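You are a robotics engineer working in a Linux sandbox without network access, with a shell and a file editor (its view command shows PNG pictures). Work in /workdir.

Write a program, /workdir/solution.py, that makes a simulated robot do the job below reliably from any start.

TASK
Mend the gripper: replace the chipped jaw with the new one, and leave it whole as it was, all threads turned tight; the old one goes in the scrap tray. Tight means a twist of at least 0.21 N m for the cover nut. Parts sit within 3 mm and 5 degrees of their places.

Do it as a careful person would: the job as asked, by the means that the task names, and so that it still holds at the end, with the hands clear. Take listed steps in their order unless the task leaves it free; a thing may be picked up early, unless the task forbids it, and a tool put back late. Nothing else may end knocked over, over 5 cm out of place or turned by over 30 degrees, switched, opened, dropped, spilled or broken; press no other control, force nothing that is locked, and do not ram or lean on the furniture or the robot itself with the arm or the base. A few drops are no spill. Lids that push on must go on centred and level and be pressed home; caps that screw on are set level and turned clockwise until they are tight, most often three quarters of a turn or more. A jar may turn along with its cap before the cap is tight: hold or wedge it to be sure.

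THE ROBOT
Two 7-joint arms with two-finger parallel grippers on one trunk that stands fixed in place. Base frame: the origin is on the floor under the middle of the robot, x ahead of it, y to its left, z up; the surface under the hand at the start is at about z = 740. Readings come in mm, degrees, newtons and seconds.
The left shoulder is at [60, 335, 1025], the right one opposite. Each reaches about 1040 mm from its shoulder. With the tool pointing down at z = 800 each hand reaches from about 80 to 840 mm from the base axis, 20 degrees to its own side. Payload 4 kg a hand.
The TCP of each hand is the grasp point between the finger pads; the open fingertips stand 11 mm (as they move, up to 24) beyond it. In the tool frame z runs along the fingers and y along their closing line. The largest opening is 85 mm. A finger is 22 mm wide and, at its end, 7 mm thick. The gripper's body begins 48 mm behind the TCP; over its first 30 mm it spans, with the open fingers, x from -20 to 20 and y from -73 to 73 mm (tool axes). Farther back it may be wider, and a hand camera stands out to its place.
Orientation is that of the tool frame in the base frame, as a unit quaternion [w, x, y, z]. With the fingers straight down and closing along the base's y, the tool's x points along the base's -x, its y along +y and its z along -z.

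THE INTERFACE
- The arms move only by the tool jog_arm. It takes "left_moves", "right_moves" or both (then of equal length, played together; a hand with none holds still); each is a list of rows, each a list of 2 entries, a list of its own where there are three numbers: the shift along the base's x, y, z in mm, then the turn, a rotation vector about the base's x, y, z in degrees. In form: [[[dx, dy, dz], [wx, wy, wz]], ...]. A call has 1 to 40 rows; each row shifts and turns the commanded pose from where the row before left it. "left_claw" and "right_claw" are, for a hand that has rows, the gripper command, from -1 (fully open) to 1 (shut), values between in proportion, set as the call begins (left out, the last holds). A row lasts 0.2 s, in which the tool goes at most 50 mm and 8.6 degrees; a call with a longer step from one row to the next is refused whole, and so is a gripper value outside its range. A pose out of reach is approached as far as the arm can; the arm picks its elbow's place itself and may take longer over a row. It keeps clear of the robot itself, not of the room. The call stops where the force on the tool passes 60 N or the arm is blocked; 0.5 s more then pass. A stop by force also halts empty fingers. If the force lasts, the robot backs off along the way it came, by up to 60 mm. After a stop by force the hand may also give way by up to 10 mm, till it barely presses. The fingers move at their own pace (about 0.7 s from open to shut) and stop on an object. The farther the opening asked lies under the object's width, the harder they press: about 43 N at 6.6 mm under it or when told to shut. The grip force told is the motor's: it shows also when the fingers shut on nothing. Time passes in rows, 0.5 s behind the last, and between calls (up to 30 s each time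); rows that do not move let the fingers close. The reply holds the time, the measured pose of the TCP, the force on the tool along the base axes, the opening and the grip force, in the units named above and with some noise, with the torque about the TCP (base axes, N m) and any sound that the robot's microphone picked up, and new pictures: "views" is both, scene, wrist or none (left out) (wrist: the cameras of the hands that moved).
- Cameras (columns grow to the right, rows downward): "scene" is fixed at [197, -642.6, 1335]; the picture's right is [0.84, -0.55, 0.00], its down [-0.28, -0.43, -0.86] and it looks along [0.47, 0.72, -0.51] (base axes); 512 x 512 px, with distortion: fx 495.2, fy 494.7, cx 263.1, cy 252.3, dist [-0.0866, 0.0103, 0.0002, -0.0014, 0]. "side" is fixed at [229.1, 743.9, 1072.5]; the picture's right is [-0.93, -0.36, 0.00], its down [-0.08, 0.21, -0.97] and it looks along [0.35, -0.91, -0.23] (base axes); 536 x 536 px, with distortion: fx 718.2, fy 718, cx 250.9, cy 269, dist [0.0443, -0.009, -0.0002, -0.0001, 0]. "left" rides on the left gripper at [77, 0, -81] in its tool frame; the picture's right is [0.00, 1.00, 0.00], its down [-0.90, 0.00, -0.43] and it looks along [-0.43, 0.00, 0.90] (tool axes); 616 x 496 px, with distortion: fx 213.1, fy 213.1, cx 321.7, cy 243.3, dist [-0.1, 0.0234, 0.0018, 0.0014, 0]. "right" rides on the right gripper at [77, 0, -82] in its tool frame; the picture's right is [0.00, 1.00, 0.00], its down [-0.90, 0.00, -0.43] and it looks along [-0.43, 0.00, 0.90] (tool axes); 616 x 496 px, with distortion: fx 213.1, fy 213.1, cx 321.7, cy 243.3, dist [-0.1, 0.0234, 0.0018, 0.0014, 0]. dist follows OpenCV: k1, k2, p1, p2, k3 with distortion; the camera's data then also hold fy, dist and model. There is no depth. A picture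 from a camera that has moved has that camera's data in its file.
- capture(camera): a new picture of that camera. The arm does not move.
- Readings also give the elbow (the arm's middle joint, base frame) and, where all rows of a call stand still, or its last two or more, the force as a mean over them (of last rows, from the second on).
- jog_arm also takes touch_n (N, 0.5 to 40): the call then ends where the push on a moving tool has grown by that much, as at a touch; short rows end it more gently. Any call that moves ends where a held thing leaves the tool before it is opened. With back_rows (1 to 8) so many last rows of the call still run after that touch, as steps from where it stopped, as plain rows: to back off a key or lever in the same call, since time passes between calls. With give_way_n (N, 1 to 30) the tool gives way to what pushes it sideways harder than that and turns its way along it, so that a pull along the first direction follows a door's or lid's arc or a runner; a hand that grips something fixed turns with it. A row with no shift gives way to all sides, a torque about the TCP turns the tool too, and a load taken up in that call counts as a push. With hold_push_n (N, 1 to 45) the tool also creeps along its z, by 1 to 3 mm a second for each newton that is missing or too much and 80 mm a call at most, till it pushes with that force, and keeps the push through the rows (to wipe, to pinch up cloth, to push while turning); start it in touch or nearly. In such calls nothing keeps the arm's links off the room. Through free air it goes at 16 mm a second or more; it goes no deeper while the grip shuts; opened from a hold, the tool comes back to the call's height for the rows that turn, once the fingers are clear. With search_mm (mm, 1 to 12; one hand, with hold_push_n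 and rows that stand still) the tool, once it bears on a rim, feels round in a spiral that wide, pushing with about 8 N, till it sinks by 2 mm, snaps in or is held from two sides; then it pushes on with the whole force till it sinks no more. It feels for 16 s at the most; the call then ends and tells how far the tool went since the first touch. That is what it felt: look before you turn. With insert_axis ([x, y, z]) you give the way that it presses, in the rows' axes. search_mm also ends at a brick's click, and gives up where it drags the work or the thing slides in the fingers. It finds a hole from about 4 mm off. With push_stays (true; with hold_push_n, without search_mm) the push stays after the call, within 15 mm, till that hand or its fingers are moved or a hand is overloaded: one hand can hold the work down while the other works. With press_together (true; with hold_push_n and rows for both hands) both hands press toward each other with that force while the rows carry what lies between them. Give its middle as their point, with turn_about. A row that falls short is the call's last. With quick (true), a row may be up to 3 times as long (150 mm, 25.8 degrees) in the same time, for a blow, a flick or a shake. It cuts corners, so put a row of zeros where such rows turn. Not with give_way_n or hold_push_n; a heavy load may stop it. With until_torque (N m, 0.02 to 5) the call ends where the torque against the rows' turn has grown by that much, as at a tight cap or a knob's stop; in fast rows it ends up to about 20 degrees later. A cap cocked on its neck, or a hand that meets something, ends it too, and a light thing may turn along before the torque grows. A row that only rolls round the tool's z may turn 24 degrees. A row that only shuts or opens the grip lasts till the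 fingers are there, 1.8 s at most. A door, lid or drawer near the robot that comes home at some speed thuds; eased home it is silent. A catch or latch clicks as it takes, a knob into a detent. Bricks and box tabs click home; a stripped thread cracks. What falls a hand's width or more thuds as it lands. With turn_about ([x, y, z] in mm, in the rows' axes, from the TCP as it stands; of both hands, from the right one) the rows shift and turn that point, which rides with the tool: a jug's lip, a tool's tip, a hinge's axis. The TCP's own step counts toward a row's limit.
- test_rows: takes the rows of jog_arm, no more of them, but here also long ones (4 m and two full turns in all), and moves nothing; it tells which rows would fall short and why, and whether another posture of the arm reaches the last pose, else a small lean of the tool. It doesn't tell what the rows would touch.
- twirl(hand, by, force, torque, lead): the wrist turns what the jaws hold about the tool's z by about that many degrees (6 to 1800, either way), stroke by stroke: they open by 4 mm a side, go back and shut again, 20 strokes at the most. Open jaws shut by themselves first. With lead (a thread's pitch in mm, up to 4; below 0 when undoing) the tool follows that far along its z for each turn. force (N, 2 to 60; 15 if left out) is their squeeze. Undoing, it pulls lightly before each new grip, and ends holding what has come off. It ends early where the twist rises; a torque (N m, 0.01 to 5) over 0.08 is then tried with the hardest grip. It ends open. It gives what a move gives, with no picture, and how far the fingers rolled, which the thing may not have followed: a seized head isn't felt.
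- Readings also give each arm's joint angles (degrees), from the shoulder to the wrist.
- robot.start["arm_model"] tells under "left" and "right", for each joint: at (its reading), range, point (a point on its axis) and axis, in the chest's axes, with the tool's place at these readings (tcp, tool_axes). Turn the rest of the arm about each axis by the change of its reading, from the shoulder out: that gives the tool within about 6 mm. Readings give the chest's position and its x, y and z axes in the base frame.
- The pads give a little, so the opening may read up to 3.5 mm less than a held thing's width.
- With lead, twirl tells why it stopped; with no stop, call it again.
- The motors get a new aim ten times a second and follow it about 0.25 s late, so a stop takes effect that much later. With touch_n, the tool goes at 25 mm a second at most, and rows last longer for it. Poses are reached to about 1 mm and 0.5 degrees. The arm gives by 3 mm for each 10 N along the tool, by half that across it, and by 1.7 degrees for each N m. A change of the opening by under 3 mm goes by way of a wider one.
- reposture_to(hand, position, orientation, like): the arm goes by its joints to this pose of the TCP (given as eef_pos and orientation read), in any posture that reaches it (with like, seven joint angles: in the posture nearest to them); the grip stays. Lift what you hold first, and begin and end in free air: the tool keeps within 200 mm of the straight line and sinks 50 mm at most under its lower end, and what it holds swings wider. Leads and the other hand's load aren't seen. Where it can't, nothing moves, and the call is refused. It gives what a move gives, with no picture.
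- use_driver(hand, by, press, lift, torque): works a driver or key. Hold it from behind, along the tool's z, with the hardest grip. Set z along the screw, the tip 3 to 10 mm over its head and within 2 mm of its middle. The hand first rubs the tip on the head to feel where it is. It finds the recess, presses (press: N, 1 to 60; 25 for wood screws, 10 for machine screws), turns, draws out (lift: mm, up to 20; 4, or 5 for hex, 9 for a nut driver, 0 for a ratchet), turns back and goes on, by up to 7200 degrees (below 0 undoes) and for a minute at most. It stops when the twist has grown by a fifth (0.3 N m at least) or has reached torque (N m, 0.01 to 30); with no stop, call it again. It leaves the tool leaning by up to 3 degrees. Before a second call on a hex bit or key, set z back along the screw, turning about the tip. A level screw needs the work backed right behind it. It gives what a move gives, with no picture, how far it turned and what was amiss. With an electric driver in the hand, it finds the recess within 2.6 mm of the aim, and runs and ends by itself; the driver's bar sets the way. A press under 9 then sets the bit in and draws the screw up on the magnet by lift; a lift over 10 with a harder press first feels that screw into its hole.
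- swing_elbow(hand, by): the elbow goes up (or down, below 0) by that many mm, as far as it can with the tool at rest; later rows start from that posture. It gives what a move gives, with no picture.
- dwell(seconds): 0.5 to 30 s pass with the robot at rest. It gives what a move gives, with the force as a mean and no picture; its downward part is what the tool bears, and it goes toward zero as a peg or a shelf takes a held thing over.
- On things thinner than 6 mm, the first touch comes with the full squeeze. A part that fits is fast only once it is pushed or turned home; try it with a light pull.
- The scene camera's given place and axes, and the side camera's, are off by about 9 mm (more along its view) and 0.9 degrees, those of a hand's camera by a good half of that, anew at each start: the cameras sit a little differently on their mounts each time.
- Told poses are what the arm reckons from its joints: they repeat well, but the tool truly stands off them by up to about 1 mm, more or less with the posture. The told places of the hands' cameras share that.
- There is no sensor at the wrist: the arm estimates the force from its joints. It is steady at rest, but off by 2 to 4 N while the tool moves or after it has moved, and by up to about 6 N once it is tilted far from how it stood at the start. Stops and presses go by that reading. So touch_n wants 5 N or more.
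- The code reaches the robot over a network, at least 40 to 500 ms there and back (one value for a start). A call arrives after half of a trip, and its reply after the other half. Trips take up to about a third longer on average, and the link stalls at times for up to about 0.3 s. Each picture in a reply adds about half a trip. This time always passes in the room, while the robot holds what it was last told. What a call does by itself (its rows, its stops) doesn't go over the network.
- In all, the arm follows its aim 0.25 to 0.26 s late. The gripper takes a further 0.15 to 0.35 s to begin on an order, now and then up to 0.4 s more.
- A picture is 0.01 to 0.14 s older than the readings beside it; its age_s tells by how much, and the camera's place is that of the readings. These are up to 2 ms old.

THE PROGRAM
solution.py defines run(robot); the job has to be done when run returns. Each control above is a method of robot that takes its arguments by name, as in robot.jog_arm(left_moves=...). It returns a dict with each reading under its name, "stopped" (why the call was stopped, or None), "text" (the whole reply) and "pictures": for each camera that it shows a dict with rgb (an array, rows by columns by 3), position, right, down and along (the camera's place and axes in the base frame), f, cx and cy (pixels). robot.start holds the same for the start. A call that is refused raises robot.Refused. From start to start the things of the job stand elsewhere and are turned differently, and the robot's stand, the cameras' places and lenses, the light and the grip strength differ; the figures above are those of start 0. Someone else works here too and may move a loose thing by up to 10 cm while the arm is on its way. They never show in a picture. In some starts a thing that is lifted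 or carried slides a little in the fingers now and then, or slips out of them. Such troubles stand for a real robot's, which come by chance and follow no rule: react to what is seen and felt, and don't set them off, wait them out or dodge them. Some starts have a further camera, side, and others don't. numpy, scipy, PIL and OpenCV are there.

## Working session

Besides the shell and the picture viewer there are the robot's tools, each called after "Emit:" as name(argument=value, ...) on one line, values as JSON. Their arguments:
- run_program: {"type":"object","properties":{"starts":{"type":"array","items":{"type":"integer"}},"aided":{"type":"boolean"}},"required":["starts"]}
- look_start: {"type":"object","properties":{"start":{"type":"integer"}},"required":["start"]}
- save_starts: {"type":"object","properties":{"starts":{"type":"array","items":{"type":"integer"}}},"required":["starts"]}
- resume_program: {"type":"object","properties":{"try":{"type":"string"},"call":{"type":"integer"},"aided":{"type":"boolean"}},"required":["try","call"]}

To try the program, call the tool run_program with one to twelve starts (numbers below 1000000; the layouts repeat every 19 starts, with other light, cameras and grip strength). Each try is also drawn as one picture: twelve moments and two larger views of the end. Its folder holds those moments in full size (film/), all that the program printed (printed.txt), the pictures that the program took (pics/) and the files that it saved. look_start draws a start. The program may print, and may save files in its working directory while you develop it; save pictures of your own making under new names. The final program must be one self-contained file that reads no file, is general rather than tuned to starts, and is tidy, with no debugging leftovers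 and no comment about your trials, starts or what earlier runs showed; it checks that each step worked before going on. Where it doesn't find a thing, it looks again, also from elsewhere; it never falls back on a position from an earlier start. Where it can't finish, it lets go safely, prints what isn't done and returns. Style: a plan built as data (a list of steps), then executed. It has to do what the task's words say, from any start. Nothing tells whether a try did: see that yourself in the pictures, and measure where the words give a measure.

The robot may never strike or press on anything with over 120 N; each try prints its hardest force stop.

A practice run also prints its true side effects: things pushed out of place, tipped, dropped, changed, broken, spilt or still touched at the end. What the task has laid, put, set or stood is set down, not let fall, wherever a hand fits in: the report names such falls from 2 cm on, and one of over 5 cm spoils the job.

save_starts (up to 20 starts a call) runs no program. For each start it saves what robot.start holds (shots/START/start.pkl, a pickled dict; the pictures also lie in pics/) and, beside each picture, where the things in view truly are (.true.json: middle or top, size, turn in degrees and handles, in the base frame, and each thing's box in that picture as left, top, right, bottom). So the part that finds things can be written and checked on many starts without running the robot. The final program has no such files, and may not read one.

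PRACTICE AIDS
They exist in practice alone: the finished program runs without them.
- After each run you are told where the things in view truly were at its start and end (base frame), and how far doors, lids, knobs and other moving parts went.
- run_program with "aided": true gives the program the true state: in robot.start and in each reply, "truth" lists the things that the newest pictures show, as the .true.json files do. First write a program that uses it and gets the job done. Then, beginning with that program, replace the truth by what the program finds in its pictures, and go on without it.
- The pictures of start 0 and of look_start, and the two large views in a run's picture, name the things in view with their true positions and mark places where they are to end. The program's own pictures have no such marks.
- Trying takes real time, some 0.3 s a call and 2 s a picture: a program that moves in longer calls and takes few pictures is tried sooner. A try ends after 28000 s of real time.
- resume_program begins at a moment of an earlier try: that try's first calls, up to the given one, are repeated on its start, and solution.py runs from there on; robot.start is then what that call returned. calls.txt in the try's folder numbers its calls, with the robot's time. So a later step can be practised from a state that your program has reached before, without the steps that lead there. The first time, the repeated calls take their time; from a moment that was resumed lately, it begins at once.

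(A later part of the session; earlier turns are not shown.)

```bash
cd /workdir && cat src/50_arm.py src/60_bench.py
```

```text
# ---------------------------------------------------------------- the arm

UPPER_ARM, FOREARM, HAND_LENGTH = 421.0, 314.0, 310.0


class Arm:
    """One arm: its readings, the pose that it is commanded to, and its moves."""

    def __init__(self, robot, side):
        self.robot, self.side = robot, side
        self.mirror = 1 if side == 'right' else -1
        self.shoulder = np.array([60.0, -335.0 * self.mirror, 1025.0])
        self.mount_error = np.eye(4)
        self.readings = robot.start
        self.aim, self.moves_since_reset = self.pose, 1

    def reading(self, name):
        return self.readings[f'{self.side}_{name}']

    @property
    def pose(self):
        w, x, y, z = self.reading('orientation')
        return shift(*self.reading('eef_pos')) @ turn(*Rotation.from_quat([x, y, z, w]).as_rotvec(degrees=True))

    @property
    def opening(self):
        return self.reading('grip_width')

    def bearing(self, position):
        """The direction of a point from the shoulder."""
        return math.degrees(math.atan2(*(position - self.shoulder)[1::-1]))

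    def angles(self, pose, near_spin=0.0):
        """The tool's tilt from straight down, and its spin from the middle of the wrist's range."""
        tilt = swing(-UP, pose[:3, 2])
        spin = heading(turn(*-tilt) @ pose) - self.bearing(pose[:3, 3])
        return tilt, near_spin + wrapped(spin - near_spin)

    @property
    def spin(self):
        return self.angles(self.aim, self.mirror * self.reading('joint angles')[6])[1]

    def pointing(self, target, distance, spin, tilt=0.0):
        """The pose that points at a target from a distance, leaning back toward the shoulder."""
        return (shift(*target) @ turn(z=self.bearing(np.array(target))) @ turn(y=-tilt)
                @ shift(z=distance) @ turn(z=spin - 180) @ DOWN)

    def strain(self, poses):
        """How awkward each pose is with the elbow up; infinite if it is out of reach."""
        axes = poses[..., :3, 2]
        to_wrist = poses[..., :3, 3] - HAND_LENGTH * axes - self.shoulder
        span, along = np.linalg.norm(to_wrist, axis=-1), normalised(to_wrist)
        run = (FOREARM ** 2 - UPPER_ARM ** 2 + span[..., None] ** 2) / (2 * span[..., None])
        drop = np.sqrt(np.maximum(FOREARM ** 2 - run ** 2, 0))
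        forearm = normalised(run * along - drop * normalised(UP - along * along[..., 2:]))
        bend, roll, tilt = np.degrees(np.arccos(np.clip([
            (forearm * axes).sum(-1), (normalised(np.cross(axes, forearm)) * poses[..., :3, 1]).sum(-1),
            -axes[..., 2]], -1, 1)))
        possible = (span > 290) & (span < 722) & (bend > 15) & (bend < 112) & (roll < 155) & (tilt < 63)
        return np.where(possible, tilt / 10 + (roll / 110) ** 4 + np.maximum(span - 690, 0) / 8, np.inf)

    def path(self, goals, step, start=None):
        """Poses from the start through the goals, near enough for one row each, within the wrist's range."""
        pose = self.aim if start is None else start
        tilt, spin = self.angles(pose, self.spin if start is None else 0)
        poses = []
        for goal in goals:
            here = np.r_[pose[:3, 3], tilt, spin + self.bearing(pose[:3, 3])]
            pose, (tilt, spin) = goal, self.angles(goal)
            change = np.r_[pose[:3, 3], tilt, spin + self.bearing(pose[:3, 3])] - here
            mm, degrees = np.linalg.norm(change[:3]), np.linalg.norm(change[3:6]) + abs(change[6])
            count = math.ceil(max(1, mm / step, degrees / 8))
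            for at in here + np.outer(np.arange(1, count + 1) / count, change):
                poses.append(shift(*at[:3]) @ turn(*at[3:6]) @ turn(z=at[6] - 180) @ DOWN)
        return poses

    def rows(self, poses):
        moves = [[(b - a)[:3, 3].tolist(), turn_between(a, b).tolist()] for a, b in zip([self.aim, *poses], poses)]
        return {f'{self.side}_moves': moves}

    def can_follow(self, goals):
        poses = self.path(goals, 45)
        poses = poses[::-math.ceil(len(poses) / 40)][::-1]
        try:
            return 'fall short' not in self.robot.test_rows(**self.rows(poses))['text']
        except self.robot.Refused:
            return False

    def jog(self, poses, opening=None, **options):
        """Run through the poses, a row each. Gives why the arm stopped, or None."""
        if opening is not None:
            options[f'{self.side}_claw'] = float(np.clip(1 - 2 * opening / 85, -1, 1))
        for first in range(0, len(poses), 40):
            part = poses[first:first + 40]
            self.readings = self.robot.jog_arm(**self.rows(part), **options)
            self.aim = part[-1]
            stop = self.readings['stopped'] or ('out of reach' if 'out of reach' in self.readings['text'] else None)
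            if stop or 'hold_push_n' in options:
                self.aim, self.moves_since_reset = self.pose, 0
                return stop
        return None

    def go(self, *goals, step=45, **options):
        """Move through free air, where the readings also tell how the commanded pose stands."""
        stop = self.jog([*self.path(goals, step), goals[-1]], **options)
        if stop:
            raise Setback(f'the arm stopped on its way ({stop})')
        self.moves_since_reset += 1
        share = 1 if gap(self.aim, self.pose)[0] > 2 else 1 / min(self.moves_since_reset, 5)
        self.aim = placed(turn(*share * turn_between(self.aim, self.pose)) @ self.aim,
                          (self.aim + share * (self.pose - self.aim))[:3, 3])

    def feel(self, goal, force, step=2.5):
        """Move toward a pose until a touch. Gives why the arm stopped, or None."""
        return self.jog(self.path([goal], step), touch_n=force)

    def roll(self, angle, rise=0.0, lift=0.0, **options):
        """Turn clockwise about the tool's axis, after a lift along it and with a steady rise."""
        shares = np.linspace(0, 1, math.ceil(abs(angle) / 22 + 1.01))[0 if lift else 1:]
        return self.jog([self.aim @ shift(z=-lift - rise * s) @ turn(z=angle * s) for s in shares], **options)

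    def set_opening(self, opening):
        self.jog([self.aim], opening)

    def twirl(self, **options):
        self.readings = self.robot.twirl(hand=self.side, **options)
        self.aim, self.moves_since_reset = self.pose, 0
        return self.readings['stopped'] or ''

    def look(self):
        picture = self.robot.capture(camera=self.side)['pictures'][self.side]
        return View(picture, self.mount_error, self.pose, self.opening)


# ---------------------------------------------------------------- knowing the bench

SURVEYS = [[(560, -330, 130), (580, -100, 130), (560, 130, 130)],
           [(520, 150, -90), (600, -60, 0), (620, -250, -120), (520, -450, 60)]]
CALIBRATION_VIEWS = [(135, 28), (135, 0), (45, 0), (-45, 28), (-45, 0), (-135, 0)]
SEARCH_OFFSETS = [(0, 0), (-110, 0), (0, -180), (0, 180), (110, 0)]


DEBUG = []
class Bench:
    """Where the things are, how to look for them, and how the hand gets round them."""

    def __init__(self, arm):
        self.arm = arm
        self.where = {}
        self.views = []
        self.held, self.in_hand = None, None

    @property
    def z(self):
        return self.where['housing'][2, 3]

    def seat(self, name):
        return self.where['housing'] @ THINGS[name].seat

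    def middle(self, name):
        return apply(self.where[name], THINGS[name].shape.middle)

    def others(self, *names):
        return [(THINGS[name].shape, pose) for name, pose in self.where.items() if name not in (*names, self.held)]

    def load(self):
        return [(THINGS[self.held].shape, self.arm.pose @ self.in_hand)] if self.held else []

    def room(self, tool, opening, *without):
        """The least distance from the hand, and what it holds, to the bench and the things on it."""
        pieces = [(finger_shape(round(opening)), tool), (WRIST, tool)]
        if self.held:
            pieces.append((THINGS[self.held].shape, tool @ self.in_hand))
        others = self.others(*without)
        return min(min(clearance(shape, pose, others), lowest(shape, pose) - self.z) for shape, pose in pieces)

    def crossing(self, goal, opening):
        """The poses over the hand and over a goal between which the hand can cross, as low as is safe."""
        for z in np.arange(min(self.arm.aim[2, 3], goal[2, 3], 1140), 1150, 10):
            ends = [at_height(pose, max(z, pose[2, 3])) for pose in (self.arm.aim, goal)]
            if all(self.room(pose, opening) > 13 for pose in self.arm.path(ends, 15, start=ends[0])):
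                break
        return ends

    def travel(self, goal, opening):
        """Take the empty hand up, across and down to a pose."""
        self.arm.go(*self.crossing(goal, max(self.arm.opening, opening)), goal, opening=opening)

    def holding(self):
        return self.arm.opening > 5 and self.arm.reading('grip_force') > 5

    def check_grip(self):
        if not self.holding():
            raise Setback(f'the {self.held} slipped out of the fingers')
        self.where[self.held] = self.arm.pose @ self.in_hand

    def look_at(self, target, spin, height, tilt=0):
        """A view of a point from about the given height over the bench, leaning as far as the reach needs."""
        for angle, more in itertools.product(range(tilt, 60, 4), (0, 30, 60)):
            distance = (self.z + height + more - target[2]) / math.cos(math.radians(angle))
            pose = self.arm.pointing(target, max(distance, 60), spin, angle)
            if np.isfinite(self.arm.strain(pose)) and self.room(pose, 85) > 20:
                self.travel(pose, 85)
                return [self.arm.look()]
        return []

    def look_round(self, target, spins, height):
        """Views of a point from several sides, beginning with the side that the wrist is turned to."""
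        return [view for spin in sorted(spins, reverse=bool(self.arm.spin > 0))
                for view in self.look_at(target, spin, height)]

    def find_gripper(self):
        """Survey the bench, then measure the gripper and the hand camera's mounting from close by."""
        arm, survey = self.arm, []
        for targets in SURVEYS:
            for x, y, spin in targets:
                arm.go(arm.pointing((x, y, BENCH_Z), 320, spin, 15), opening=85)
                survey.append(arm.look())
            pose, match = find_standing(GRIPPER, survey, [], np.array([560, -100]), 600)
            if match > LIKE_ENOUGH / 2:
                break
        else:
            raise Impasse('the gripper is not to be seen')
        self.where = {name: pose @ seat for name, seat in AS_FOUND.items()}
        close = [view for spin, tilt in CALIBRATION_VIEWS for view in self.look_at(self.middle('cover'), spin, 168, tilt)]
        arm.mount_error, pose = calibrate(close, GRIPPER.shape, pose)
        evidence = [Evidence(view, [(HOUSING, pose), (COVER, pose @ AS_FOUND['cover'])]) for view in close]
        either_way = np.array([pose, pose @ turn(z=180)])
        chipped = sum(e.scores(CHIPPED_JAW, either_way @ AS_FOUND['chipped jaw'])
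                      + e.scores(JAW, either_way @ AS_FOUND['good jaw']) for e in evidence)
        pose = either_way[chipped.argmax()]
        if likeness(close, GRIPPER.shape, pose, []) < SURE:
            raise Setback('the gripper could not be measured')
        self.where = {name: pose @ seat for name, seat in AS_FOUND.items()}
        for view in survey:
            view.mount(arm.mount_error)
        self.views = survey
        for name in ('leaflet', 'tray', 'new jaw'):
            found, match = find_standing(THINGS[name], survey, self.others(), pose[:3, 3], 700)
            if match > LIKE_ENOUGH:
                self.where[name] = at_height(found, self.z)
            elif name != 'leaflet':
                self.search(name, self.middle('housing'), 500)

    def floor_under(self, point, others):
        """The spot under a point on the bench, or on the thing that is there."""
        depths = [solid.cast(apply(inverse(pose), point), -pose[2, :3])[0] for shape, pose in others
                  for solid in shape.solids]
        return point - UP * min(point[2] - self.z, *depths)

    def settled(self, name, pose, evidence):
        """Of the poses near a roughly measured one that a thing can stay in, the one that suits the views best."""
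        thing, others, views = THINGS[name], self.others(name), [e.view for e in evidence]
        shape, sliding = thing.shape, leeway(2, 2, yaw=4)
        if not thing.grips:
            return fit_pose(views, shape, at_height(pose, self.z), others, sliding)
        seat, flat, choices = self.seat(name), laid_flat(shape, pose), []
        seated = lean(flat[:3, 2]) < 1 and (abs(flat - seat)[:3, 3] < (8, 8, 2.2)).all()
        if clearance(shape, pose, others) < 5:
            choices.append((fit_pose(views, shape, at_height(flat, seat[2, 3]) if seated else flat, others, sliding), 0.9))
            if math.radians(gap(pose, flat)[1]) * shape.radius > 2:
                choices.append((pose, 0.8))
        spot = self.floor_under(apply(pose, shape.middle) + 5 * UP, others)
        if not choices or (not seated and lowest(shape, pose) < spot[2] + 20):
            for rest in rests_of(name):
                turned = [resting(shape, turn(z=angle) @ rest.orientation, spot) for angle in range(0, 360, 10)]
                turned = climb(evidence, shape, turned, 3 * sliding, 100)[:2]
                choices.append((best_fit(evidence, shape, turned, others, sliding), 1))
        poses, weights = zip(*choices)
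        DEBUG[:] = poses, merits(evidence, shape, poses, others) * weights
        return poses[np.argmax(merits(evidence, shape, poses, others) * weights)]

    def note(self, name, pose):
        """Note a measured pose. A nut is round, so its y axis is taken level, or like the housing's."""
        if THINGS[name].shape is NUT:
            across_it = self.where['housing'][:3, 1] if abs(pose[2, 2]) > 0.999 else np.cross(UP, pose[:3, 2])
            x, y, _ = across_it @ pose[:3, :3]
            pose = pose @ turn(z=math.degrees(math.atan2(-x, y)))
        self.where[name] = pose

    def recognise(self, name, guesses, enough=SURE):
        """Tell whether the last views show a thing near one of some poses, and note where."""
        if not self.views:
            return False
        thing, others = THINGS[name], self.others(name)
        evidence = [Evidence(view, others) for view in self.views]
        motions = leeway(3, 3, 2, 3, 3, 5) if thing.grips else leeway(3, 3, yaw=5)
        climbed = climb(evidence, thing.shape, guesses, 2 * motions)[0]
        pose = self.settled(name, best_fit(evidence, thing.shape, [*guesses, climbed], others, motions), evidence)
        if credence(self.views, thing, pose, others) < enough:
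            return False
        self.note(name, pose)
        return True

    def search(self, name, near, span):
        """Look for a thing in any pose: round a point, then from farther off, and closely at whatever shows."""
        thing, others, best = THINGS[name], self.others(name), 0.0

        def evidence_round(point, height):
            return [Evidence(view, others) for view in self.look_round(point, (-120, 0, 120), height)]

        for offset, enough in zip(SEARCH_OFFSETS, np.linspace(SURE, LIKE_ENOUGH, len(SEARCH_OFFSETS))):
            centre = np.r_[near[:2] + offset, self.z + 20]
            wide = evidence_round(centre, 200)
            for spot in likely_spots(wide, thing, centre, span):
                close = np.linalg.norm((spot - centre)[:2]) > 50 and evidence_round(spot, 180) or wide
                spot, *_ = *likely_spots(close, thing, spot, 25), spot
                pose = self.settled(name, search_pose(close, thing.shape, spot, others, standing=not thing.grips), close)
                views = [e.view for e in close]
                match = credence(views, thing, pose, others)
                if match > best:
                    best, best_pose, self.views = match, pose, views
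                if best > enough:
                    break
            if best > enough:
                return self.note(name, best_pose)
        raise Impasse(f'the {name} is not to be seen')

    def locate(self, name, *guesses):
        """Measure where a thing is now: where it was last, at one of the guesses, or wherever it has got to."""
        near = self.middle(name)
        self.views = self.look_round(near, (-90, 90), 170)
        if not self.recognise(name, [self.where[name], *guesses]):
            self.search(name, near, 300)

    def realign(self, name, view):
        """Measure the housing or the tray from right over it; gives the motion from where it was thought to be."""
        shape, before, others = THINGS[name].shape, self.where[name], self.others(name) + self.load()
        pose = before
        if name == 'tray':
            pose = climb([Evidence(view, others)], shape, [pose], leeway(50, 50, yaw=15), 400)[0]
        pose = fit_pose([view], shape, pose, others, leeway(3, 3, yaw=2))
        if likeness([view], shape, pose, others) < LIKE_ENOUGH / 2:
            raise Setback(f'the {name} is no longer where it was')
        for other in self.where:
            if other == name or np.linalg.norm((self.where[other] - before)[:2, 3]) < 60:
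                self.where[other] = pose @ inverse(before) @ self.where[other]
        return pose @ inverse(before)

    def free_spots(self, name):
        """Spots that the last views show bare and that suit a part, each with a cost; the best first."""
        radius = np.linalg.norm(THINGS[name].shape.corners[:, :2], axis=1).max() + 30
        centre = self.where['housing'][:3, 3]
        spots = centre + np.mgrid[-300:41:20, -340:341:20, 0:1].reshape(3, -1).T
        probes = spots[:, None] + level([(0, 0), *circle(radius / 2, sides=8), *circle(radius - 10, sides=16)], 0)
        bare = np.any([view.shows_bench(probes) for view in self.views], 0).all(1)
        costs = np.linalg.norm(spots - centre, axis=1) / 100 + np.linalg.norm(spots - self.middle(name), axis=1) / 50
        for other in self.where.keys() - {name}:
            shape, lane = THINGS[other].shape, (self.middle(other) - centre) * (1, 1, 0)
            bare &= shape.distance(apply(inverse(self.where[other]), spots + 5 * UP)) > radius
            if other != 'leaflet':
                along = np.clip((spots - centre) @ lane / (lane @ lane + 1), 0, 1)
                off_lane = np.linalg.norm(spots - centre - np.outer(along, lane), axis=1)
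                costs += np.maximum(radius + 25 - off_lane, 0) / 25
        return [(costs[i], spots[i]) for i in np.argsort(costs) if bare[i]]
```

```bash
cd /workdir && cat src/70_job.py
```

```text
# ---------------------------------------------------------------- handling the parts

SLACK = 8               # how much wider than a part the fingers open
STANDOFF = 42           # from how far back the hand closes in on a part
THREAD_LENGTH, PITCH = 6.0, 1.0
STROKE = 230            # how far the wrist turns a nut in one go
STROKE_LEAD = PITCH * STROKE / 360
# N m. A nut is tight from 0.21 on; a little less is asked at each try, as weak fingers may slip first.
TIGHTENING_TORQUES = np.linspace(0.42, 0.31, 12)
Goal = namedtuple('Goal', 'pose place cost onward_grips', defaults=(0.0, ()))


class Fitter:
    """Moves the gripper's parts with the right hand."""

    def __init__(self, robot):
        self.arm, self.idle_arm = Arm(robot, 'right'), Arm(robot, 'left')
        self.bench = Bench(self.arm)
        self.troubles = Setback, robot.Refused
        self.tight, self.last_places, self.failed_grips = set(), {}, []

    # ------------------------------------------------ choosing a way

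    def on_stud(self, name):
        """Tell whether a part is a nut that sits on its stud."""
        pose = self.bench.where[name]
        if THINGS[name].shape is NUT and lean(pose[:3, 2]) < 10:
            x, y, z = (pose - self.bench.seat(name))[:3, 3]
            return math.hypot(x, y) < 3 and abs(z) < THREAD_LENGTH + 2
        return False

    def is_at(self, name, place):
        thing, pose = THINGS[name], self.bench.where[name]
        if place == 'seat':
            gaps = [gap(pose, self.bench.seat(name) @ turn(z=angle)) for angle in thing.turns]
            return any(mm < 2.3 and degrees < 4 for mm, degrees in gaps)
        if place == 'tray':
            x, y, z = apply(inverse(self.bench.where['tray']) @ pose, thing.shape.corners).T
            return abs(x).max() < 74 and abs(y).max() < 59 and z.min() < 8
        return lean(pose[:3, 2]) < 1 and abs(pose[2, 3] - self.bench.z) < 1

    def seat_goals(self, name):
        thing = THINGS[name]
        rise = THREAD_LENGTH if thing.shape is NUT else 0
        play = -0.6 if thing.shape is JAW else 0
        return [Goal(self.bench.seat(name) @ shift(play, 0, rise) @ turn(z=angle), 'seat') for angle in thing.turns]

    def goals(self, name, place, rests):
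        """The goals that set a part down in the tray or on the bench in one of these ways."""
        bench = self.bench
        if place == 'tray':
            spots = [(math.hypot(x, y) / 20, apply(bench.where['tray'], (x, y, 4)))
                     for x in (-24, 0, 24) for y in (-12, 0, 12)]
        else:
            spots = bench.free_spots(name)
            spots = spots[:3] + spots[3::len(spots) // 8 + 1]
        turns = [turn(z=heading(bench.where[name]) + angle) for angle in ALL_ROUND]
        goals = []
        for (cost, spot), rest, turned in itertools.product(spots, rests, turns):
            pose = resting(THINGS[name].shape, turned @ rest.orientation, spot)
            onward_grips = rest.onward_grips if place == 'bench' else ()
            if onward_grips:
                cost += 2 * self.arm.strain(pose @ [grip.pose for grip in onward_grips]).min()
            goals.append(Goal(pose, place, cost + lean(pose[:3, 2]) / 30, onward_grips))
        return [goal for goal in goals if np.isfinite(goal.cost)]

    def options(self, name, place):
        """Sets of grips and goals for a part: its place itself, then ever smaller steps toward standing it up."""
        thing, pose, on_stud = THINGS[name], self.bench.where[name], self.on_stud(name)
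        standing, lying = ([rest for rest in rests_of(name) if rest.regrips == count] for count in (0, 1))
        as_it_is = [self.nearest_rest(name)]
        if place == 'seat' and (on_stud or lean(pose[:3, 2]) < 1):
            yield TURNING_GRIPS if thing.shape is NUT else thing.grips, self.seat_goals(name)
        if place == 'tray':
            yield thing.grips, self.goals(name, 'tray', standing + lying + as_it_is)
        for rests in (standing, lying, as_it_is):
            yield TURNING_GRIPS if on_stud else thing.grips, self.goals(name, 'bench', rests)
        if not on_stud:
            yield rough_grips(thing.shape, pose), self.goals(name, 'bench', as_it_is)

    def nearest_rest(self, name):
        return max(rests_of(name), key=lambda rest: rest.orientation[2, :3] @ self.bench.where[name][2, :3])

    def choose_way(self, name, place):
        for grips, goals in self.options(name, place):
            for way in self.ways(name, grips, goals):
                return way
        raise Impasse(f'the hand finds no way to take the {name}')

    def room_to_grip(self, pose, grip, *without):
        return min(self.bench.room(pose @ grip.pose @ shift(z=-back), grip.width + SLACK, *without)
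                   for back in (0, 15, STANDOFF))

    def ways(self, name, grips, goals):
        """The pairs of a grip and a goal that the hand has room for and the arm can follow, the easiest first."""
        arm, pose = self.arm, self.bench.where[name]
        grips = [grip for grip in grips if np.isfinite(arm.strain(pose @ grip.pose))]
        if not (grips and goals):
            return

        @functools.cache
        def room_to_pick(i):
            return self.room_to_grip(pose, grips[i])

        @functools.cache
        def leads_on(j):
            there, onward_grips = goals[j].pose, goals[j].onward_grips
            return not onward_grips or any(arm.strain(there @ grip.pose) < 8.5
                                           and self.room_to_grip(there, grip, name) > 0.5 for grip in onward_grips)

        holds = np.array([grip.pose for grip in grips])
        costs = np.array([goal.cost + gap(pose, goal.pose)[1] / 90 + arm.strain(goal.pose @ holds) for goal in goals])
        costs += arm.strain(pose @ holds) + [grip.cost for grip in grips]
        for failed in self.failed_grips:
            costs += [3 * np.less(gap(tool, failed), (12, 12)).all() for tool in pose @ holds]
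        hands = hand_corners(grips)
        over_bench = np.array([(hands @ goal.pose[2, :3]).min(1) + goal.pose[2, 3] - self.bench.z for goal in goals])
        for margin in (2.0, 0.3):
            fitting = np.isfinite(costs) & (over_bench > margin)
            pairs = ((grips[i], goals[j]) for j, i in np.argwhere(fitting)[np.argsort(costs[fitting])]
                     if room_to_pick(i) > margin and leads_on(j))
            pairs = (pair for pair in itertools.islice(pairs, 600) if self.room_to_grip(pair[1].pose, pair[0], name) > 0.3)
            for grip, goal in itertools.islice(pairs, 40):
                start, end = pose @ grip.pose, goal.pose @ grip.pose
                top = max(start[2, 3], end[2, 3]) + (30 if THINGS[name].shape is NUT else 75)
                if arm.can_follow([start @ shift(z=-STANDOFF), start, at_height(start, top), at_height(end, top), end]):
                    yield grip, goal

    # ------------------------------------------------ picking and placing

    def reach_for(self, name, grip):
        """Take a last look at a part, and bring the open fingers round it."""
        arm, bench, shape = self.arm, self.bench, THINGS[name].shape
        pose, others = bench.where[name], bench.others(name)
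        bench.travel(pose @ grip.pose @ shift(z=-STANDOFF), grip.width + SLACK)
        view = arm.look()
        if lean(pose[:3, 2]) < 1:
            pose = fit_pose([view], shape, pose, others, leeway(2, 2, yaw=3))
        else:
            pose = fit_pose([view, view, *bench.views], shape, pose, others, leeway(2, 2, 1, 2, 2, 4))
        if likeness([view], shape, pose, others) < LIKE_ENOUGH / 2:
            raise Setback(f'the {name} is no longer where it was')
        bench.where[name] = pose
        arm.go(pose @ grip.pose @ shift(z=-STANDOFF + 10), pose @ grip.pose, step=5, touch_n=10)

    def close_on(self, name, grip):
        self.arm.set_opening(0)
        if not self.bench.holding() or abs(self.arm.opening - grip.width) > grip.tolerance:
            raise Setback(f'the fingers did not get hold of the {name}')

    def pick(self, name, grip):
        """Grip a part, unscrew it if it is on its thread, and lift it clear."""
        arm, bench = self.arm, self.bench
        self.failed_grips.append(bench.where[name] @ grip.pose)
        self.reach_for(name, grip)
        if self.on_stud(name):
            self.unscrew(name)
            offset = ZERO
        else:
            self.close_on(name, grip)
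            offset = (inverse(arm.pose) @ bench.where[name] @ grip.pose)[:3, 3] * (1, 0, 1)
        bench.held, bench.in_hand = name, shift(*offset) @ inverse(grip.pose)
        self.lift_clear()
        self.failed_grips.clear()

    def lift_clear(self):
        arm, bench = self.arm, self.bench
        bench.check_grip()
        arm.go(shift(z=self.way_out(bench.held, bench.where[bench.held], 14)) @ arm.aim, step=5, touch_n=20)
        bench.check_grip()

    def way_out(self, name, pose, margin):
        """How far a part must rise from a pose to be clear of everything by a margin."""
        shape, others = THINGS[name].shape, self.bench.others(name)
        rises = (rise for rise in range(14, 150, 2) if clearance(shape, shift(z=rise) @ pose, others) > margin)
        return next(rises, 150)

    def check_hold(self, view):
        """Measure how the held part sits in the fingers. Tell whether it has slid down or swung."""
        bench, tool = self.bench, self.arm.pose
        bench.check_grip()
        shape, pose, others = THINGS[bench.held].shape, tool @ bench.in_hand, bench.others()
        evidence = Evidence(view, others)
        slid = np.array([shift(z=-drop) @ pose for drop in range(-4, 40, 2)])
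        slid = slid[np.argsort(-evidence.scores(shape, slid))[:2]]
        swung = climb([evidence], shape, slid, leeway(z=2) + leeway(pitch=8, axes=tool), 60)[0]
        play = leeway(0.4, 0.4, 0.4, 0.2, 0.4, 0.3, axes=tool)
        fits = np.array([fit_pose([view], shape, guess, others, play) for guess in (pose, *slid, swung)])
        merits = evidence.scores(shape, fits).clip(0) * [likeness([view], shape, fit, others) for fit in fits]
        best = np.argmax(merits * (1.2, 1, 1, 1 / 1.2))
        if best:
            bench.in_hand = inverse(tool) @ fits[best]
        return best > 0

    def carry(self, pose):
        """Lift the held part as high as its way needs, and take it across and down to a pose or a touch."""
        arm, bench = self.arm, self.bench
        start, end = bench.crossing(pose @ inverse(bench.in_hand), arm.opening)
        arm.go(start, step=15)
        if self.check_hold(arm.look()):
            start, end = bench.crossing(pose @ inverse(bench.in_hand), arm.opening)
        arm.go(start, end, step=30)
        bench.check_grip()
        goal = pose @ inverse(bench.in_hand)
        if end[2, 3] > goal[2, 3] + 1 and arm.feel(goal, 8, step=5):
            bench.check_grip()
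            arm.go(shift(z=12) @ arm.aim, step=6)

    def put(self, name, goal, place):
        """Carry the held part to a goal, feel it down onto it and let go."""
        arm, bench = self.arm, self.bench
        onto_stud = THINGS[name].shape is NUT and place == 'seat'
        hover = shift(z=self.way_out(name, goal, 5))
        self.carry(hover @ goal)
        for _ in range(4):
            view = arm.look()
            self.check_hold(view)
            if place in ('seat', 'tray'):
                goal = bench.realign('housing' if place == 'seat' else 'tray', view) @ goal
            over_it = hover @ goal @ inverse(bench.in_hand)
            arm.go(*bench.crossing(over_it, arm.opening) if gap(arm.aim, over_it)[0] > 8 else [], over_it, step=10)
            if self.lower(name, goal, snug=place == 'seat') and (not onto_stud or self.start_thread(name)):
                return self.tighten(name) if onto_stud else self.let_go()
            arm.go(at_height(arm.aim, over_it[2, 3]), step=5, touch_n=20)
        raise (Impasse if place == 'seat' else Setback)(f'the {name} does not go down into its place')

    def lower(self, name, goal, snug):
        """Lower the held part until it bears, feeling for the way in if the fit is snug. Tell if it is down."""
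        arm, bench = self.arm, self.bench

        def height():
            bench.check_grip()
            return lowest(THINGS[name].shape, bench.where[name]) - lowest(THINGS[name].shape, goal)

        bench.check_grip()
        arm.feel(shift(z=-6) @ goal @ inverse(bench.in_hand), 6)
        before = math.inf
        while snug and 1.5 < height() < before - 2:
            before = height()
            arm.jog([arm.aim] * 3, hold_push_n=10, search_mm=3, insert_axis=[0, 0, -1])
        if height() > 7:
            self.check_hold(arm.look())
        return height() < (7 if snug else 14)

    def let_go(self):
        arm, bench = self.arm, self.bench
        bench.held = None
        if bench.holding():
            arm.set_opening(arm.opening + SLACK)
        arm.jog(arm.path([arm.aim @ shift(z=-STANDOFF)], 12))

    def set_aside(self, name):
        """Put the held part on a free spot of the bench, standing or as it hangs."""
        hold = inverse(self.bench.in_hand)
        goals = self.goals(name, 'bench', [rests_of(name)[0], self.nearest_rest(name)])
        costs = [goal.cost + self.arm.strain(goal.pose @ hold) for goal in goals]
        if np.isfinite(costs).any():
            self.lift_clear()
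            self.put(name, goals[np.argmin(costs)].pose, 'bench')

    def free_hand(self):
        """After a setback: set what is still held aside, or else down where it is, and back away."""
        arm, bench, name = self.arm, self.bench, self.bench.held
        if name and bench.holding():
            with contextlib.suppress(*self.troubles):
                return self.set_aside(name)
        if name and bench.holding():
            arm.feel(at_height(arm.aim, bench.z), 6)
            bench.where[name] = arm.pose @ bench.in_hand
        elif name:
            # It fell somewhere between where it was last felt and where it was missed.
            bench.where[name] = placed(bench.where[name], (bench.where[name] + arm.pose @ bench.in_hand)[:3, 3] / 2)
        self.let_go()

    # ------------------------------------------------ the nuts

    def is_on_thread(self):
        """Pull lightly at the nut in the fingers."""
        start = self.arm.pose
        self.arm.feel(shift(z=5) @ self.arm.aim, 8, step=2)
        return self.arm.pose[2, 3] - start[2, 3] < 2.5

    def nut_rise(self, name):
        return np.clip((self.bench.where[name] - self.bench.seat(name))[2, 3], 0, THREAD_LENGTH)

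    def reach_round_nut(self, name, rise, spin):
        """Open the fingers, turn the wrist back and bring them round a nut that is so far up its thread."""
        arm, bench = self.arm, self.bench
        bench.where[name] = shift(z=rise) @ bench.seat(name)
        if bench.holding():
            arm.set_opening(NUT_WIDTH + SLACK)
        if arm.roll(arm.spin - spin, lift=11, opening=NUT_WIDTH + SLACK):
            raise Setback('the wrist could not turn back')
        arm.go(arm.pointing((bench.where[name] @ TURNING_GRIPS[0].pose)[:3, 3], 0, spin), step=6)

    def unscrew(self, name):
        """Turn a nut anticlockwise, stroke by stroke, until it comes off in the fingers."""
        self.tight.discard(name)
        for rise in self.nut_rise(name) + STROKE_LEAD * np.arange(16):
            self.reach_round_nut(name, min(rise, THREAD_LENGTH), -STROKE / 2)
            self.close_on(name, TURNING_GRIPS[0])
            self.arm.roll(-STROKE, rise=2)
            if not self.is_on_thread():
                return
        raise Impasse(f'the {name} does not come off its stud')

    def start_thread(self, name):
        """Give the held nut its first turn on the stud. Tell whether the thread has caught."""
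        angle = self.arm.spin + STROKE / 2
        self.arm.roll(angle, until_torque=0.35)
        self.bench.where[name] = shift(z=THREAD_LENGTH - PITCH * angle / 360) @ self.bench.seat(name)
        return self.is_on_thread()

    def tighten(self, name):
        """Run a nut down its thread, stroke by stroke, and twist it tight."""
        arm, bench = self.arm, self.bench
        bench.held = None
        for rise in np.arange(self.nut_rise(name), 0.1, -STROKE_LEAD):
            self.reach_round_nut(name, rise, STROKE / 2)
            self.close_on(name, TURNING_GRIPS[0])
            lead = min(rise, STROKE_LEAD)
            arm.roll(360 * lead / PITCH, rise=-lead, until_torque=0.35)
        # Starting from here, the opening fingers stay clear of the cover's boss.
        spin = (heading(bench.where['housing']) + 45 - arm.bearing(bench.middle(name))) % 180 - 90
        for torque in TIGHTENING_TORQUES:
            self.reach_round_nut(name, 0, spin)
            if 'torque asked for' in arm.twirl(by=90, force=40, torque=float(torque), lead=PITCH):
                self.tight.add(name)
                return self.let_go()
        raise Setback(f'the {name} is not tight yet')

    # ------------------------------------------------ the steps: each tells whether it finds its work done

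    def park_idle_arm(self):
        self.idle_arm.go(self.idle_arm.pointing((380, 500, 1100), 0, np.clip(self.idle_arm.spin, -130, 130)))
        return True

    def survey(self):
        self.bench.find_gripper()
        return True

    def bring(self, name, place):
        """Look whether a part is at a place. If it is not, take it there, or at least stand it up."""
        bench = self.bench
        if place == 'tray':
            bench.locate('tray')
        bench.locate(name, *self.last_places.get(name, ()))
        needs_turning = THINGS[name].shape is NUT and place == 'seat' and name not in self.tight
        if self.is_at(name, place) and not needs_turning:
            return True
        grip, goal = self.choose_way(name, place)
        self.last_places[name] = bench.where[name], goal.pose
        if needs_turning and self.on_stud(name):
            self.reach_for(name, grip)
            self.tighten(name)
        else:
            self.pick(name, grip)
            self.put(name, goal.pose, goal.place)
        return False

    def inspect(self, *names):
        bench = self.bench
        bench.views = bench.look_round(bench.seat('cover')[:3, 3], (-90, 0, 90), 170)
        for name in names:
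            seat = bench.seat(name)
            if not bench.recognise(name, [seat], LIKE_ENOUGH) or gap(bench.where[name], seat)[0] > 5:
                raise Impasse(f'the {name} is out of its place')
        return True

    def withdraw(self):
        self.bench.travel(self.arm.pointing((450, -300, 1050), 0, 0), 85)
        return True

    def carry_out(self, step):
        """Repeat a step's action until it finds its work done; tell whether it did."""
        patience = PATIENCE
        while patience > 0:
            try:
                if step.action(self, *step.arguments):
                    return True
                patience -= 1
            except self.troubles as trouble:
                print(f'Setback: {trouble}.')
                patience -= PATIENCE / 2 if isinstance(trouble, Impasse) else 1
                self.free_hand()
        return False


# ---------------------------------------------------------------- the plan

PATIENCE = 16           # how often a step is tried
FALLBACKS = 2           # how often the work may go back to an earlier step, where a step fails
Step = namedtuple('Step', 'title action arguments fall_back', defaults=((), None))
OPEN_UP = Step('lift off the cover', Fitter.bring, ('cover', 'bench'))
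PLAN = [
    Step('move the left hand out of the way', Fitter.park_idle_arm),
    Step('find the gripper, the new jaw and the scrap tray', Fitter.survey),
    Step('unscrew the first cover nut', Fitter.bring, ('first nut', 'bench')),
    Step('unscrew the second cover nut', Fitter.bring, ('second nut', 'bench')),
    OPEN_UP,
    Step('take out the drive wedge', Fitter.bring, ('wedge', 'bench')),
    Step('put the chipped jaw in the scrap tray', Fitter.bring, ('chipped jaw', 'tray')),
    Step('see that the good jaw is in its place', Fitter.bring, ('good jaw', 'seat')),
    Step('set in the new jaw', Fitter.bring, ('new jaw', 'seat'), OPEN_UP),
    Step('put back the drive wedge', Fitter.bring, ('wedge', 'seat'), OPEN_UP),
    Step('put back the cover', Fitter.bring, ('cover', 'seat'), OPEN_UP),
    Step('see that both jaws stand out of the cover', Fitter.inspect, ('good jaw', 'new jaw'), OPEN_UP),
    Step('screw the second cover nut tight', Fitter.bring, ('second nut', 'seat')),
    Step('screw the first cover nut tight', Fitter.bring, ('first nut', 'seat')),
    Step('see that the chipped jaw is still in the tray', Fitter.bring, ('chipped jaw', 'tray')),
    Step('take the hand away', Fitter.withdraw),
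]


def run(robot):
    fitter, steps, fallbacks = Fitter(robot), PLAN, FALLBACKS
    while steps:
        if fitter.carry_out(steps[0]):
            steps = steps[1:]
        elif steps[0].fall_back and fallbacks:
            steps, fallbacks = PLAN[PLAN.index(steps[0].fall_back):], fallbacks - 1
        else:
            fitter.carry_out(PLAN[-1])
            print('Not done:', '; '.join(step.title for step in steps[:-1] or steps))
            return
    print('The gripper is mended.')
```

```bash
cd /workdir && cat dev/trace.py dev/faults.py dev/build.sh dev/t_rec.py dev/lib.py dev/sub.py dev/brief.sh dev/lg.sh
```

```text
# ======== development tracing (not part of the final program)
import pickle, time, sys, traceback
np.set_printoptions(precision=1, suppress=True, linewidth=200)
TN = {'first nut': 'cover nut', 'second nut': 'cover nut', 'cover': 'gripper cover', 'wedge': 'drive wedge', 'good jaw': 'gripper jaw', 'new jaw': 'new jaw', 'chipped jaw': 'chipped jaw', 'tray': 'scrap tray'}
class D: truth = None; f = None; t0 = time.time(); clock = 0; pics = 0; fitter = None; robot = None; depth = 0; hook = None
def L(*a): print(f'[{D.robot.n} {D.clock:.0f}s {time.time() - D.t0:.0f}r]', ' ' * D.depth, *a, file=D.f)
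def P(T): return f'{T[:3, 3]} h{heading(T):.1f} l{lean(T[:3, 2]):.1f}'
def err(name, T):
    m = apply(T, THINGS[name].shape.middle); c = [o for o in D.truth or [] if o['name'] == TN.get(name)]
    if not c: return ''
    o = min(c, key=lambda o: np.linalg.norm(m - o['centre']))
    return f"ERR {m - o['centre']} yaw {wrapped(heading(T) - o['yaw']):.1f} tilt {o['tilt']}"
class Rec:
    def __init__(s, robot):
        s._r = robot; s.start = robot.start; s.Refused = robot.Refused; s.n = 0
        s._f = open('log.pkl', 'wb'); s._put('start', {}, robot.start)
    def _put(s, name, k, r):
        r = dict(r); r['pictures'] = list(r.get('pictures') or {})
        pickle.dump((s.n, '', name, k, r), s._f); s._f.flush()
    def __getattr__(s, name):
        f = getattr(s._r, name)
        def call(**k):
            r = f(**k); s.n += 1; s._put(name, k, r); D.clock = r.get('clock', D.clock)
            if name == 'capture': D.truth = r.get('truth'); D.pics += 1
            if name == 'test_rows' and 'short' in r['text']: L('test_rows', r['text'][:150])
            elif r.get('stopped') or r.get('heard') or 'search_mm' in k or 'out of reach' in r['text']:
                L(name, [x for x in k if 'moves' not in x], r.get('right_eef_pos'), 'F', r.get('right_contact_force'), 'T', r.get('right_wrist_torque'), 'w', r.get('right_grip_width'), '|', str(r['stopped'])[:130], r.get('heard') or '', [l[:160] for l in r['text'].split('\n') if 'out of reach' in l])
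            return r
        return call
def wrap(owner, name, before=None, after=None):
    f = owner[name] if isinstance(owner, dict) else getattr(owner, name)
    def g(*a, **k):
        if before: before(*a, **k)
        D.depth += 1
        try: r = f(*a, **k)
        finally: D.depth -= 1
        if after: after(r, *a, **k)
        return r
    if isinstance(owner, dict): owner[name] = g
    else: setattr(owner, name, g)
def note(kind, name, views, pose):
    b = D.fitter.bench
    pickle.dump(dict(kind=kind, name=name, n=D.robot.n, views=[v.meta for v in views], pose=pose, where=dict(b.where), held=b.held, in_hand=b.in_hand, mount=b.arm.mount_error), D.notes); D.notes.flush()
def _look(v, arm): v.meta = dict(pic=D.pics, tool=arm.pose, opening=arm.opening, truth=D.truth)
wrap(Arm, 'look', after=_look)
wrap(Fitter, '__init__', after=lambda r, s, robot: setattr(D, 'fitter', s))
wrap(globals(), 'likeness', after=lambda r, views, shape, pose, others: L(f'likeness {r:.2f}', [v.meta['pic'] for v in views], P(pose)))
wrap(globals(), 'credence', after=lambda r, ev, thing, pose, others: r < SURE and L(f'credence {r:.2f}', [v.meta['pic'] for v in ev], P(pose)))
wrap(Bench, 'find_gripper', after=lambda r, b: L('mount', P(b.arm.mount_error), {n: P(p) for n, p in b.where.items() if n not in AS_FOUND or n == 'housing'}))
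wrap(Bench, 'locate', after=lambda r, b, name, *g: (L('LOCATED', name, P(b.where[name]), err(name, b.where[name])), note('locate', name, b.views, b.where[name])))
wrap(Bench, 'search', before=lambda b, name, near, span: L('SEARCH', name, near))
wrap(Bench, 'realign', after=lambda r, b, name, view: (L('realign', name, P(b.where[name])), note('realign', name, [view], b.where[name])))
wrap(Fitter, 'choose_way', after=lambda w, f, name, place: L('WAY', name, w[1].place, 'grip', P(w[0].pose), round(w[0].width), 'rough' * int(w[0].tolerance > 4), 'goal', P(w[1].pose), [(round(np.linalg.norm(t)), round(s)) for t, s in map(f.arm.angles, (f.bench.where[name] @ w[0].pose, w[1].pose @ w[0].pose))]))
wrap(Fitter, 'check_hold', before=lambda f, v: L('hold was', P(f.bench.in_hand), err(f.bench.held, f.arm.pose @ f.bench.in_hand), 'w', f.arm.opening),
     after=lambda r, f, v: (L('hold now', P(f.bench.in_hand), err(f.bench.held, f.arm.pose @ f.bench.in_hand)), note('hold', f.bench.held, [v], f.arm.pose @ f.bench.in_hand)))
wrap(Fitter, 'lower', after=lambda r, f, name, goal, *a, **k: L('LOWERED', name, r, (f.bench.where[name] - goal)[:3, 3]))
wrap(Fitter, 'is_on_thread', before=lambda f: setattr(D, 'z', f.arm.pose[2, 3]), after=lambda r, f: L('thread', r, round(f.arm.pose[2, 3] - D.z, 1), f.arm.reading('contact_force'), f.arm.opening))
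_print = print
def print(*a, file=None, **k):
    if file is None: L('PRINT', *a); _print(*[str(x)[:110] for x in a])
    else: _print(*a, file=file, **k)
_run = run
def run(robot):
    D.f = open('log.txt', 'w', buffering=1); D.notes = open('notes.pkl', 'wb'); D.robot = Rec(robot)
    try: _run(D.robot)
    except Exception: L(traceback.format_exc()); raise

# ======== development: let parts fall on purpose to practise the recovery
DROP = 0.5
_go = Arm.go; _rng = None; _seen = set()
def _faulty(arm, *goals, step=45, **options):
    global _rng
    _rng = _rng or np.random.default_rng(int(abs(D.robot.start['right_eef_pos'][0] * 10)) + 1)
    b = D.fitter.bench
    if step == 30 and b.held:
        key = b.held, 'chipped jaw' in D.fitter.last_places
        if key not in _seen:
            _seen.add(key)
            if _rng.random() < DROP:
                poses = arm.path(goals, step); k = int(_rng.integers(0, len(poses) - 1))
                L('INJECT drop', b.held, k, len(poses))
                if k: arm.jog(poses[:k])
                arm.jog(poses[k:], arm.opening + 4); arm.jog([shift(z=25) @ arm.aim]); arm.set_opening(0)
                return
    return _go(arm, *goals, step=step, **options)
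Arm.go = _faulty
#!/bin/sh
# usage: build.sh [extra dev files...]
cd /workdir; cat src/*.py "$@" > solution.py; python -c "import solution" && wc -l solution.py
import sys; sys.path.insert(0,'/workdir/dev')
from t_plan import *
import lib
def one(run):
    out=[]; f=Fitter(Fake(run)); b=f.bench; rng=np.random.default_rng(0)
    for n in notes(run):
        if n['kind']!='locate' or n['n']>650: continue
        b.where=dict(n['where']); b.where.pop('leaflet',0); b.views=nviews(run,n); name=n['name']
        g=shift(*rng.normal(size=2)*2.5)@n['pose']@turn(z=rng.normal()*3)
        if name=='tray': g=at_height(g,b.z)
        names=[(name,g)]+([(k,b.seat(k)) for k in('good jaw','new jaw')] if name=='cover' and n['n']>300 and f.is_at(name,'seat') else [])
        for k,g in names:
            t=time.time(); ok=b.recognise(k,[g],0); t=time.time()-t
            c=credence(b.views,THINGS[k],b.where[k],b.others(k))
            out.append((TN[k]+'*'*(k!=name),run[9:],n['n'],c,terr(dict(n,name=k),b.where[k]),t))
    return out
if __name__=='__main__':
    runs=[os.path.basename(d) for d in sorted(glob.glob(f'/workdir/runs/{sys.argv[1]}_*'))]
    R=[r for o in Pool(2).map(one,runs,1) for r in o if r[4] is not None]
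    for k in sorted({r[0] for r in R}):
        A=[r for r in R if r[0]==k]; E=np.array([r[4] for r in A])
        print(k,len(A),'cred',np.percentile([r[3] for r in A],[0,10,50,100]),'err50',np.median(abs(E),0)[:5],'max',abs(E).max(0)[:5],'t',round(np.mean([r[5] for r in A]),1))
        print('     ',[(r[1],r[2],round(float(r[3]),2),r[4][[0,1,2,3,5]].round(1).tolist()) for r in A if r[3]<.42 or np.abs(r[4][:3]).max()>2.2 or abs(r[4][3])>3][:8])
import glob,sys
from common import *
for _f in sorted(glob.glob('/workdir/src/*.py')): exec(compile(open(_f).read(),_f,'exec'))
def toolpose(r,side='right'):
    q=r[side+'_orientation']; T=np.eye(4); T[:3,:3]=Rotation.from_quat([*q[1:],q[0]]).as_matrix(); T[:3,3]=r[side+'_eef_pos']; return T
def frames(run):
    """(n, tag, picture, tool, opening, truth) of each hand picture of a logged run"""
    L=log(run); mount=inverse(toolpose(L[0][4]))@View(pic(run,0),np.eye(4),np.eye(4),85).told
    ids=iter(sorted(int(os.path.basename(f).split('_')[0]) for f in glob.glob(f'/workdir/runs/{run}/pics/*_right.png'))[1:])
    for n,tag,name,k,r in L:
        if 'right_grip_width' in r: w=r['right_grip_width']
        if n and 'right' in r['pictures']:
            p=pic(run,next(ids)); yield n,tag,p,View(p,np.eye(4),np.eye(4),85).told@inverse(mount),w,r.get('truth')
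def draw(view,items,scale=3,box=None,text=''):
    im=cv2.resize(view.rgb[:,:,::-1].clip(0,255).astype(np.uint8),None,fx=scale,fy=scale,interpolation=cv2.INTER_CUBIC)
    for i,(s,T) in enumerate(items):
        _,px,_=view.outline(s,T,items[:i]+items[i+1:])
        for p in (px+.5)*scale-.5: cv2.circle(im,(int(round(p[0])),int(round(p[1]))),1,(255,0,255),-1)
    if box is not None: im=im[int(box[1]*scale):int(box[3]*scale),int(box[0]*scale):int(box[2]*scale)].copy()
    cv2.putText(im,text,(4,14),0,.5,(0,255,255),1)
    return im
def sheet(ims,cols,out):
    h=max(i.shape[0] for i in ims);w=max(i.shape[1] for i in ims)
    W=np.zeros((h*((len(ims)+cols-1)//cols),w*cols,3),np.uint8)
    for k,i in enumerate(ims): W[k//cols*h:k//cols*h+i.shape[0],k%cols*w:k%cols*w+i.shape[1]]=i
    cv2.imwrite('/workdir/my/'+out,W)
def tru(t,name): return [o for o in t if o['name']==name]
np.set_printoptions(precision=2,suppress=True,linewidth=170)
SE={'good':(JAW,turn(z=180)@shift(35,0,52)),'old':(CHIPPED_JAW,shift(35,0,52)),'wedge':(WEDGE,shift(z=34)),'cover':(COVER,shift(z=72)),'n1':(NUT,shift(0,44,80)),'n2':(NUT,shift(0,-44,80))}
WHOLE=merged([(HOUSING,np.eye(4)),*SE.values()],4)
SH={'gripper jaw':JAW,'new jaw':JAW,'chipped jaw':CHIPPED_JAW,'drive wedge':WEDGE,'gripper cover':COVER,'cover nut':NUT,'scrap tray':TRAY}
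def true_things(t):
    o=[]
    for x in t:
        if x['name'] in SH: s=SH[x['name']]; o.append((x['name'],s,shift(*x['centre'])@turn(z=x['yaw'])@shift(*-s.middle)))
        if x['name']=='leaflet': o.append(('leaflet',LEAFLET,shift(*x['centre'])@turn(z=x['yaw']+90)@shift(31,0,-133)))
    return o
def run_calib(run):
    F=list(frames(run)); c=tru(log(run)[0][4]['truth'],'gripper cover')[0]['centre']; U=shift(c[0],c[1],740)@turn(z=-90)
    V=[View(p,np.eye(4),T,w) for n,tag,p,T,w,t in F if tag=='calib']
    E,U2=calibrate(V,WHOLE,shift(3,-3,1)@U@turn(z=2))
    return F,V,E,U,U2
def notes(run):
    f=open(f'/workdir/runs/{run}/notes.pkl','rb'); o=[]
    while True:
        try: o.append(pickle.load(f))
        except Exception: return o
@functools.cache
def pic_ids(run): return sorted(int(os.path.basename(f).split('_')[0]) for f in glob.glob(f'/workdir/runs/{run}/pics/*_right.png'))
def nviews(run,n): return [View(pic(run,pic_ids(run)[m['pic']]),n['mount'],m['tool'],m['opening']) for m in n['views']]
def nothers(n): return [(THINGS[k].shape,p) for k,p in n['where'].items() if k!=n['name']]
def zoom(v,shape,pose,others,half=45,scale=4,text='',lines=True):
    c=v.project(apply(pose,shape.middle)); M=np.array([[scale,0,(half-c[0])*scale],[0,scale,(half-c[1])*scale]])
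    im=cv2.warpAffine(v.rgb[:,:,::-1].clip(0,255).astype(np.uint8),M,(2*half*scale,)*2,flags=cv2.INTER_CUBIC)
    if lines:
        for p in v.outline(shape,pose,others)[1]@M[:,:2].T+M[:,2]: cv2.circle(im,(int(round(p[0])),int(round(p[1]))),1,(255,0,255),-1)
    cv2.putText(im,text,(4,14),0,.5,(0,255,255),1); return im
def show(run,ns,out='a.png',cols=5,**k):
    sheet([zoom(v,THINGS[n['name']].shape,n['pose'],nothers(n),text=f"{n['n']} {n['kind']} {n['name']}",**k) for n in notes(run) if n['n'] in ns and n['kind']!='realign' for v in nviews(run,n)],cols,out)
def survey_of(run,count=9):
    n=notes(run)[0]; F=list(itertools.islice(frames(run),count))
    return [View(p,n['mount'],T,w) for _,_,p,T,w,t in F],n['where'],[o for f in F for o in f[5]]
def sub(path, old, new, count=1):
    path='/workdir/src/'+path if not path.startswith('/') else path
    s=open(path).read(); assert s.count(old)>=1, old; open(path,'w').write(s.replace(old,new,count))
def between(path, a, b, new):
    path='/workdir/src/'+path
    s=open(path).read(); i=s.index(a); j=s.index(b,i); open(path,'w').write(s[:i]+new+s[j:])
#!/bin/sh
# brief log: only what is located, ways, setbacks; truth tilt
/workdir/dev/lg.sh "$@" | grep -E "LOCATED|WAY|PRINT|INJECT|SEARCH|credence|LOWERED.*False|test_rows" | sed 's/grip \[[^]]*\] //; s/ yaw [-0-9.]*//; s/LOCATED/@/; s/PRINT Setback:/!!/' | cut -c1-130
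#!/bin/sh
# usage: lg.sh run from_call [to_call]
awk -F'[[ ]' -v a=$2 -v b=${3:-99999} '!/^\[/ || ($2>=a && $2<=b)' /workdir/runs/$1/log.txt | grep -v "thread True" | sed 's/stopped in row \([0-9]*\) (right hand): the force on the tool changed.*/touch row \1/; s/  */ /g; s/ [0-9]*s [0-9]*r\]/]/; s/stopped in row [0-9]* (right hand): //' | cut -c1-200
```

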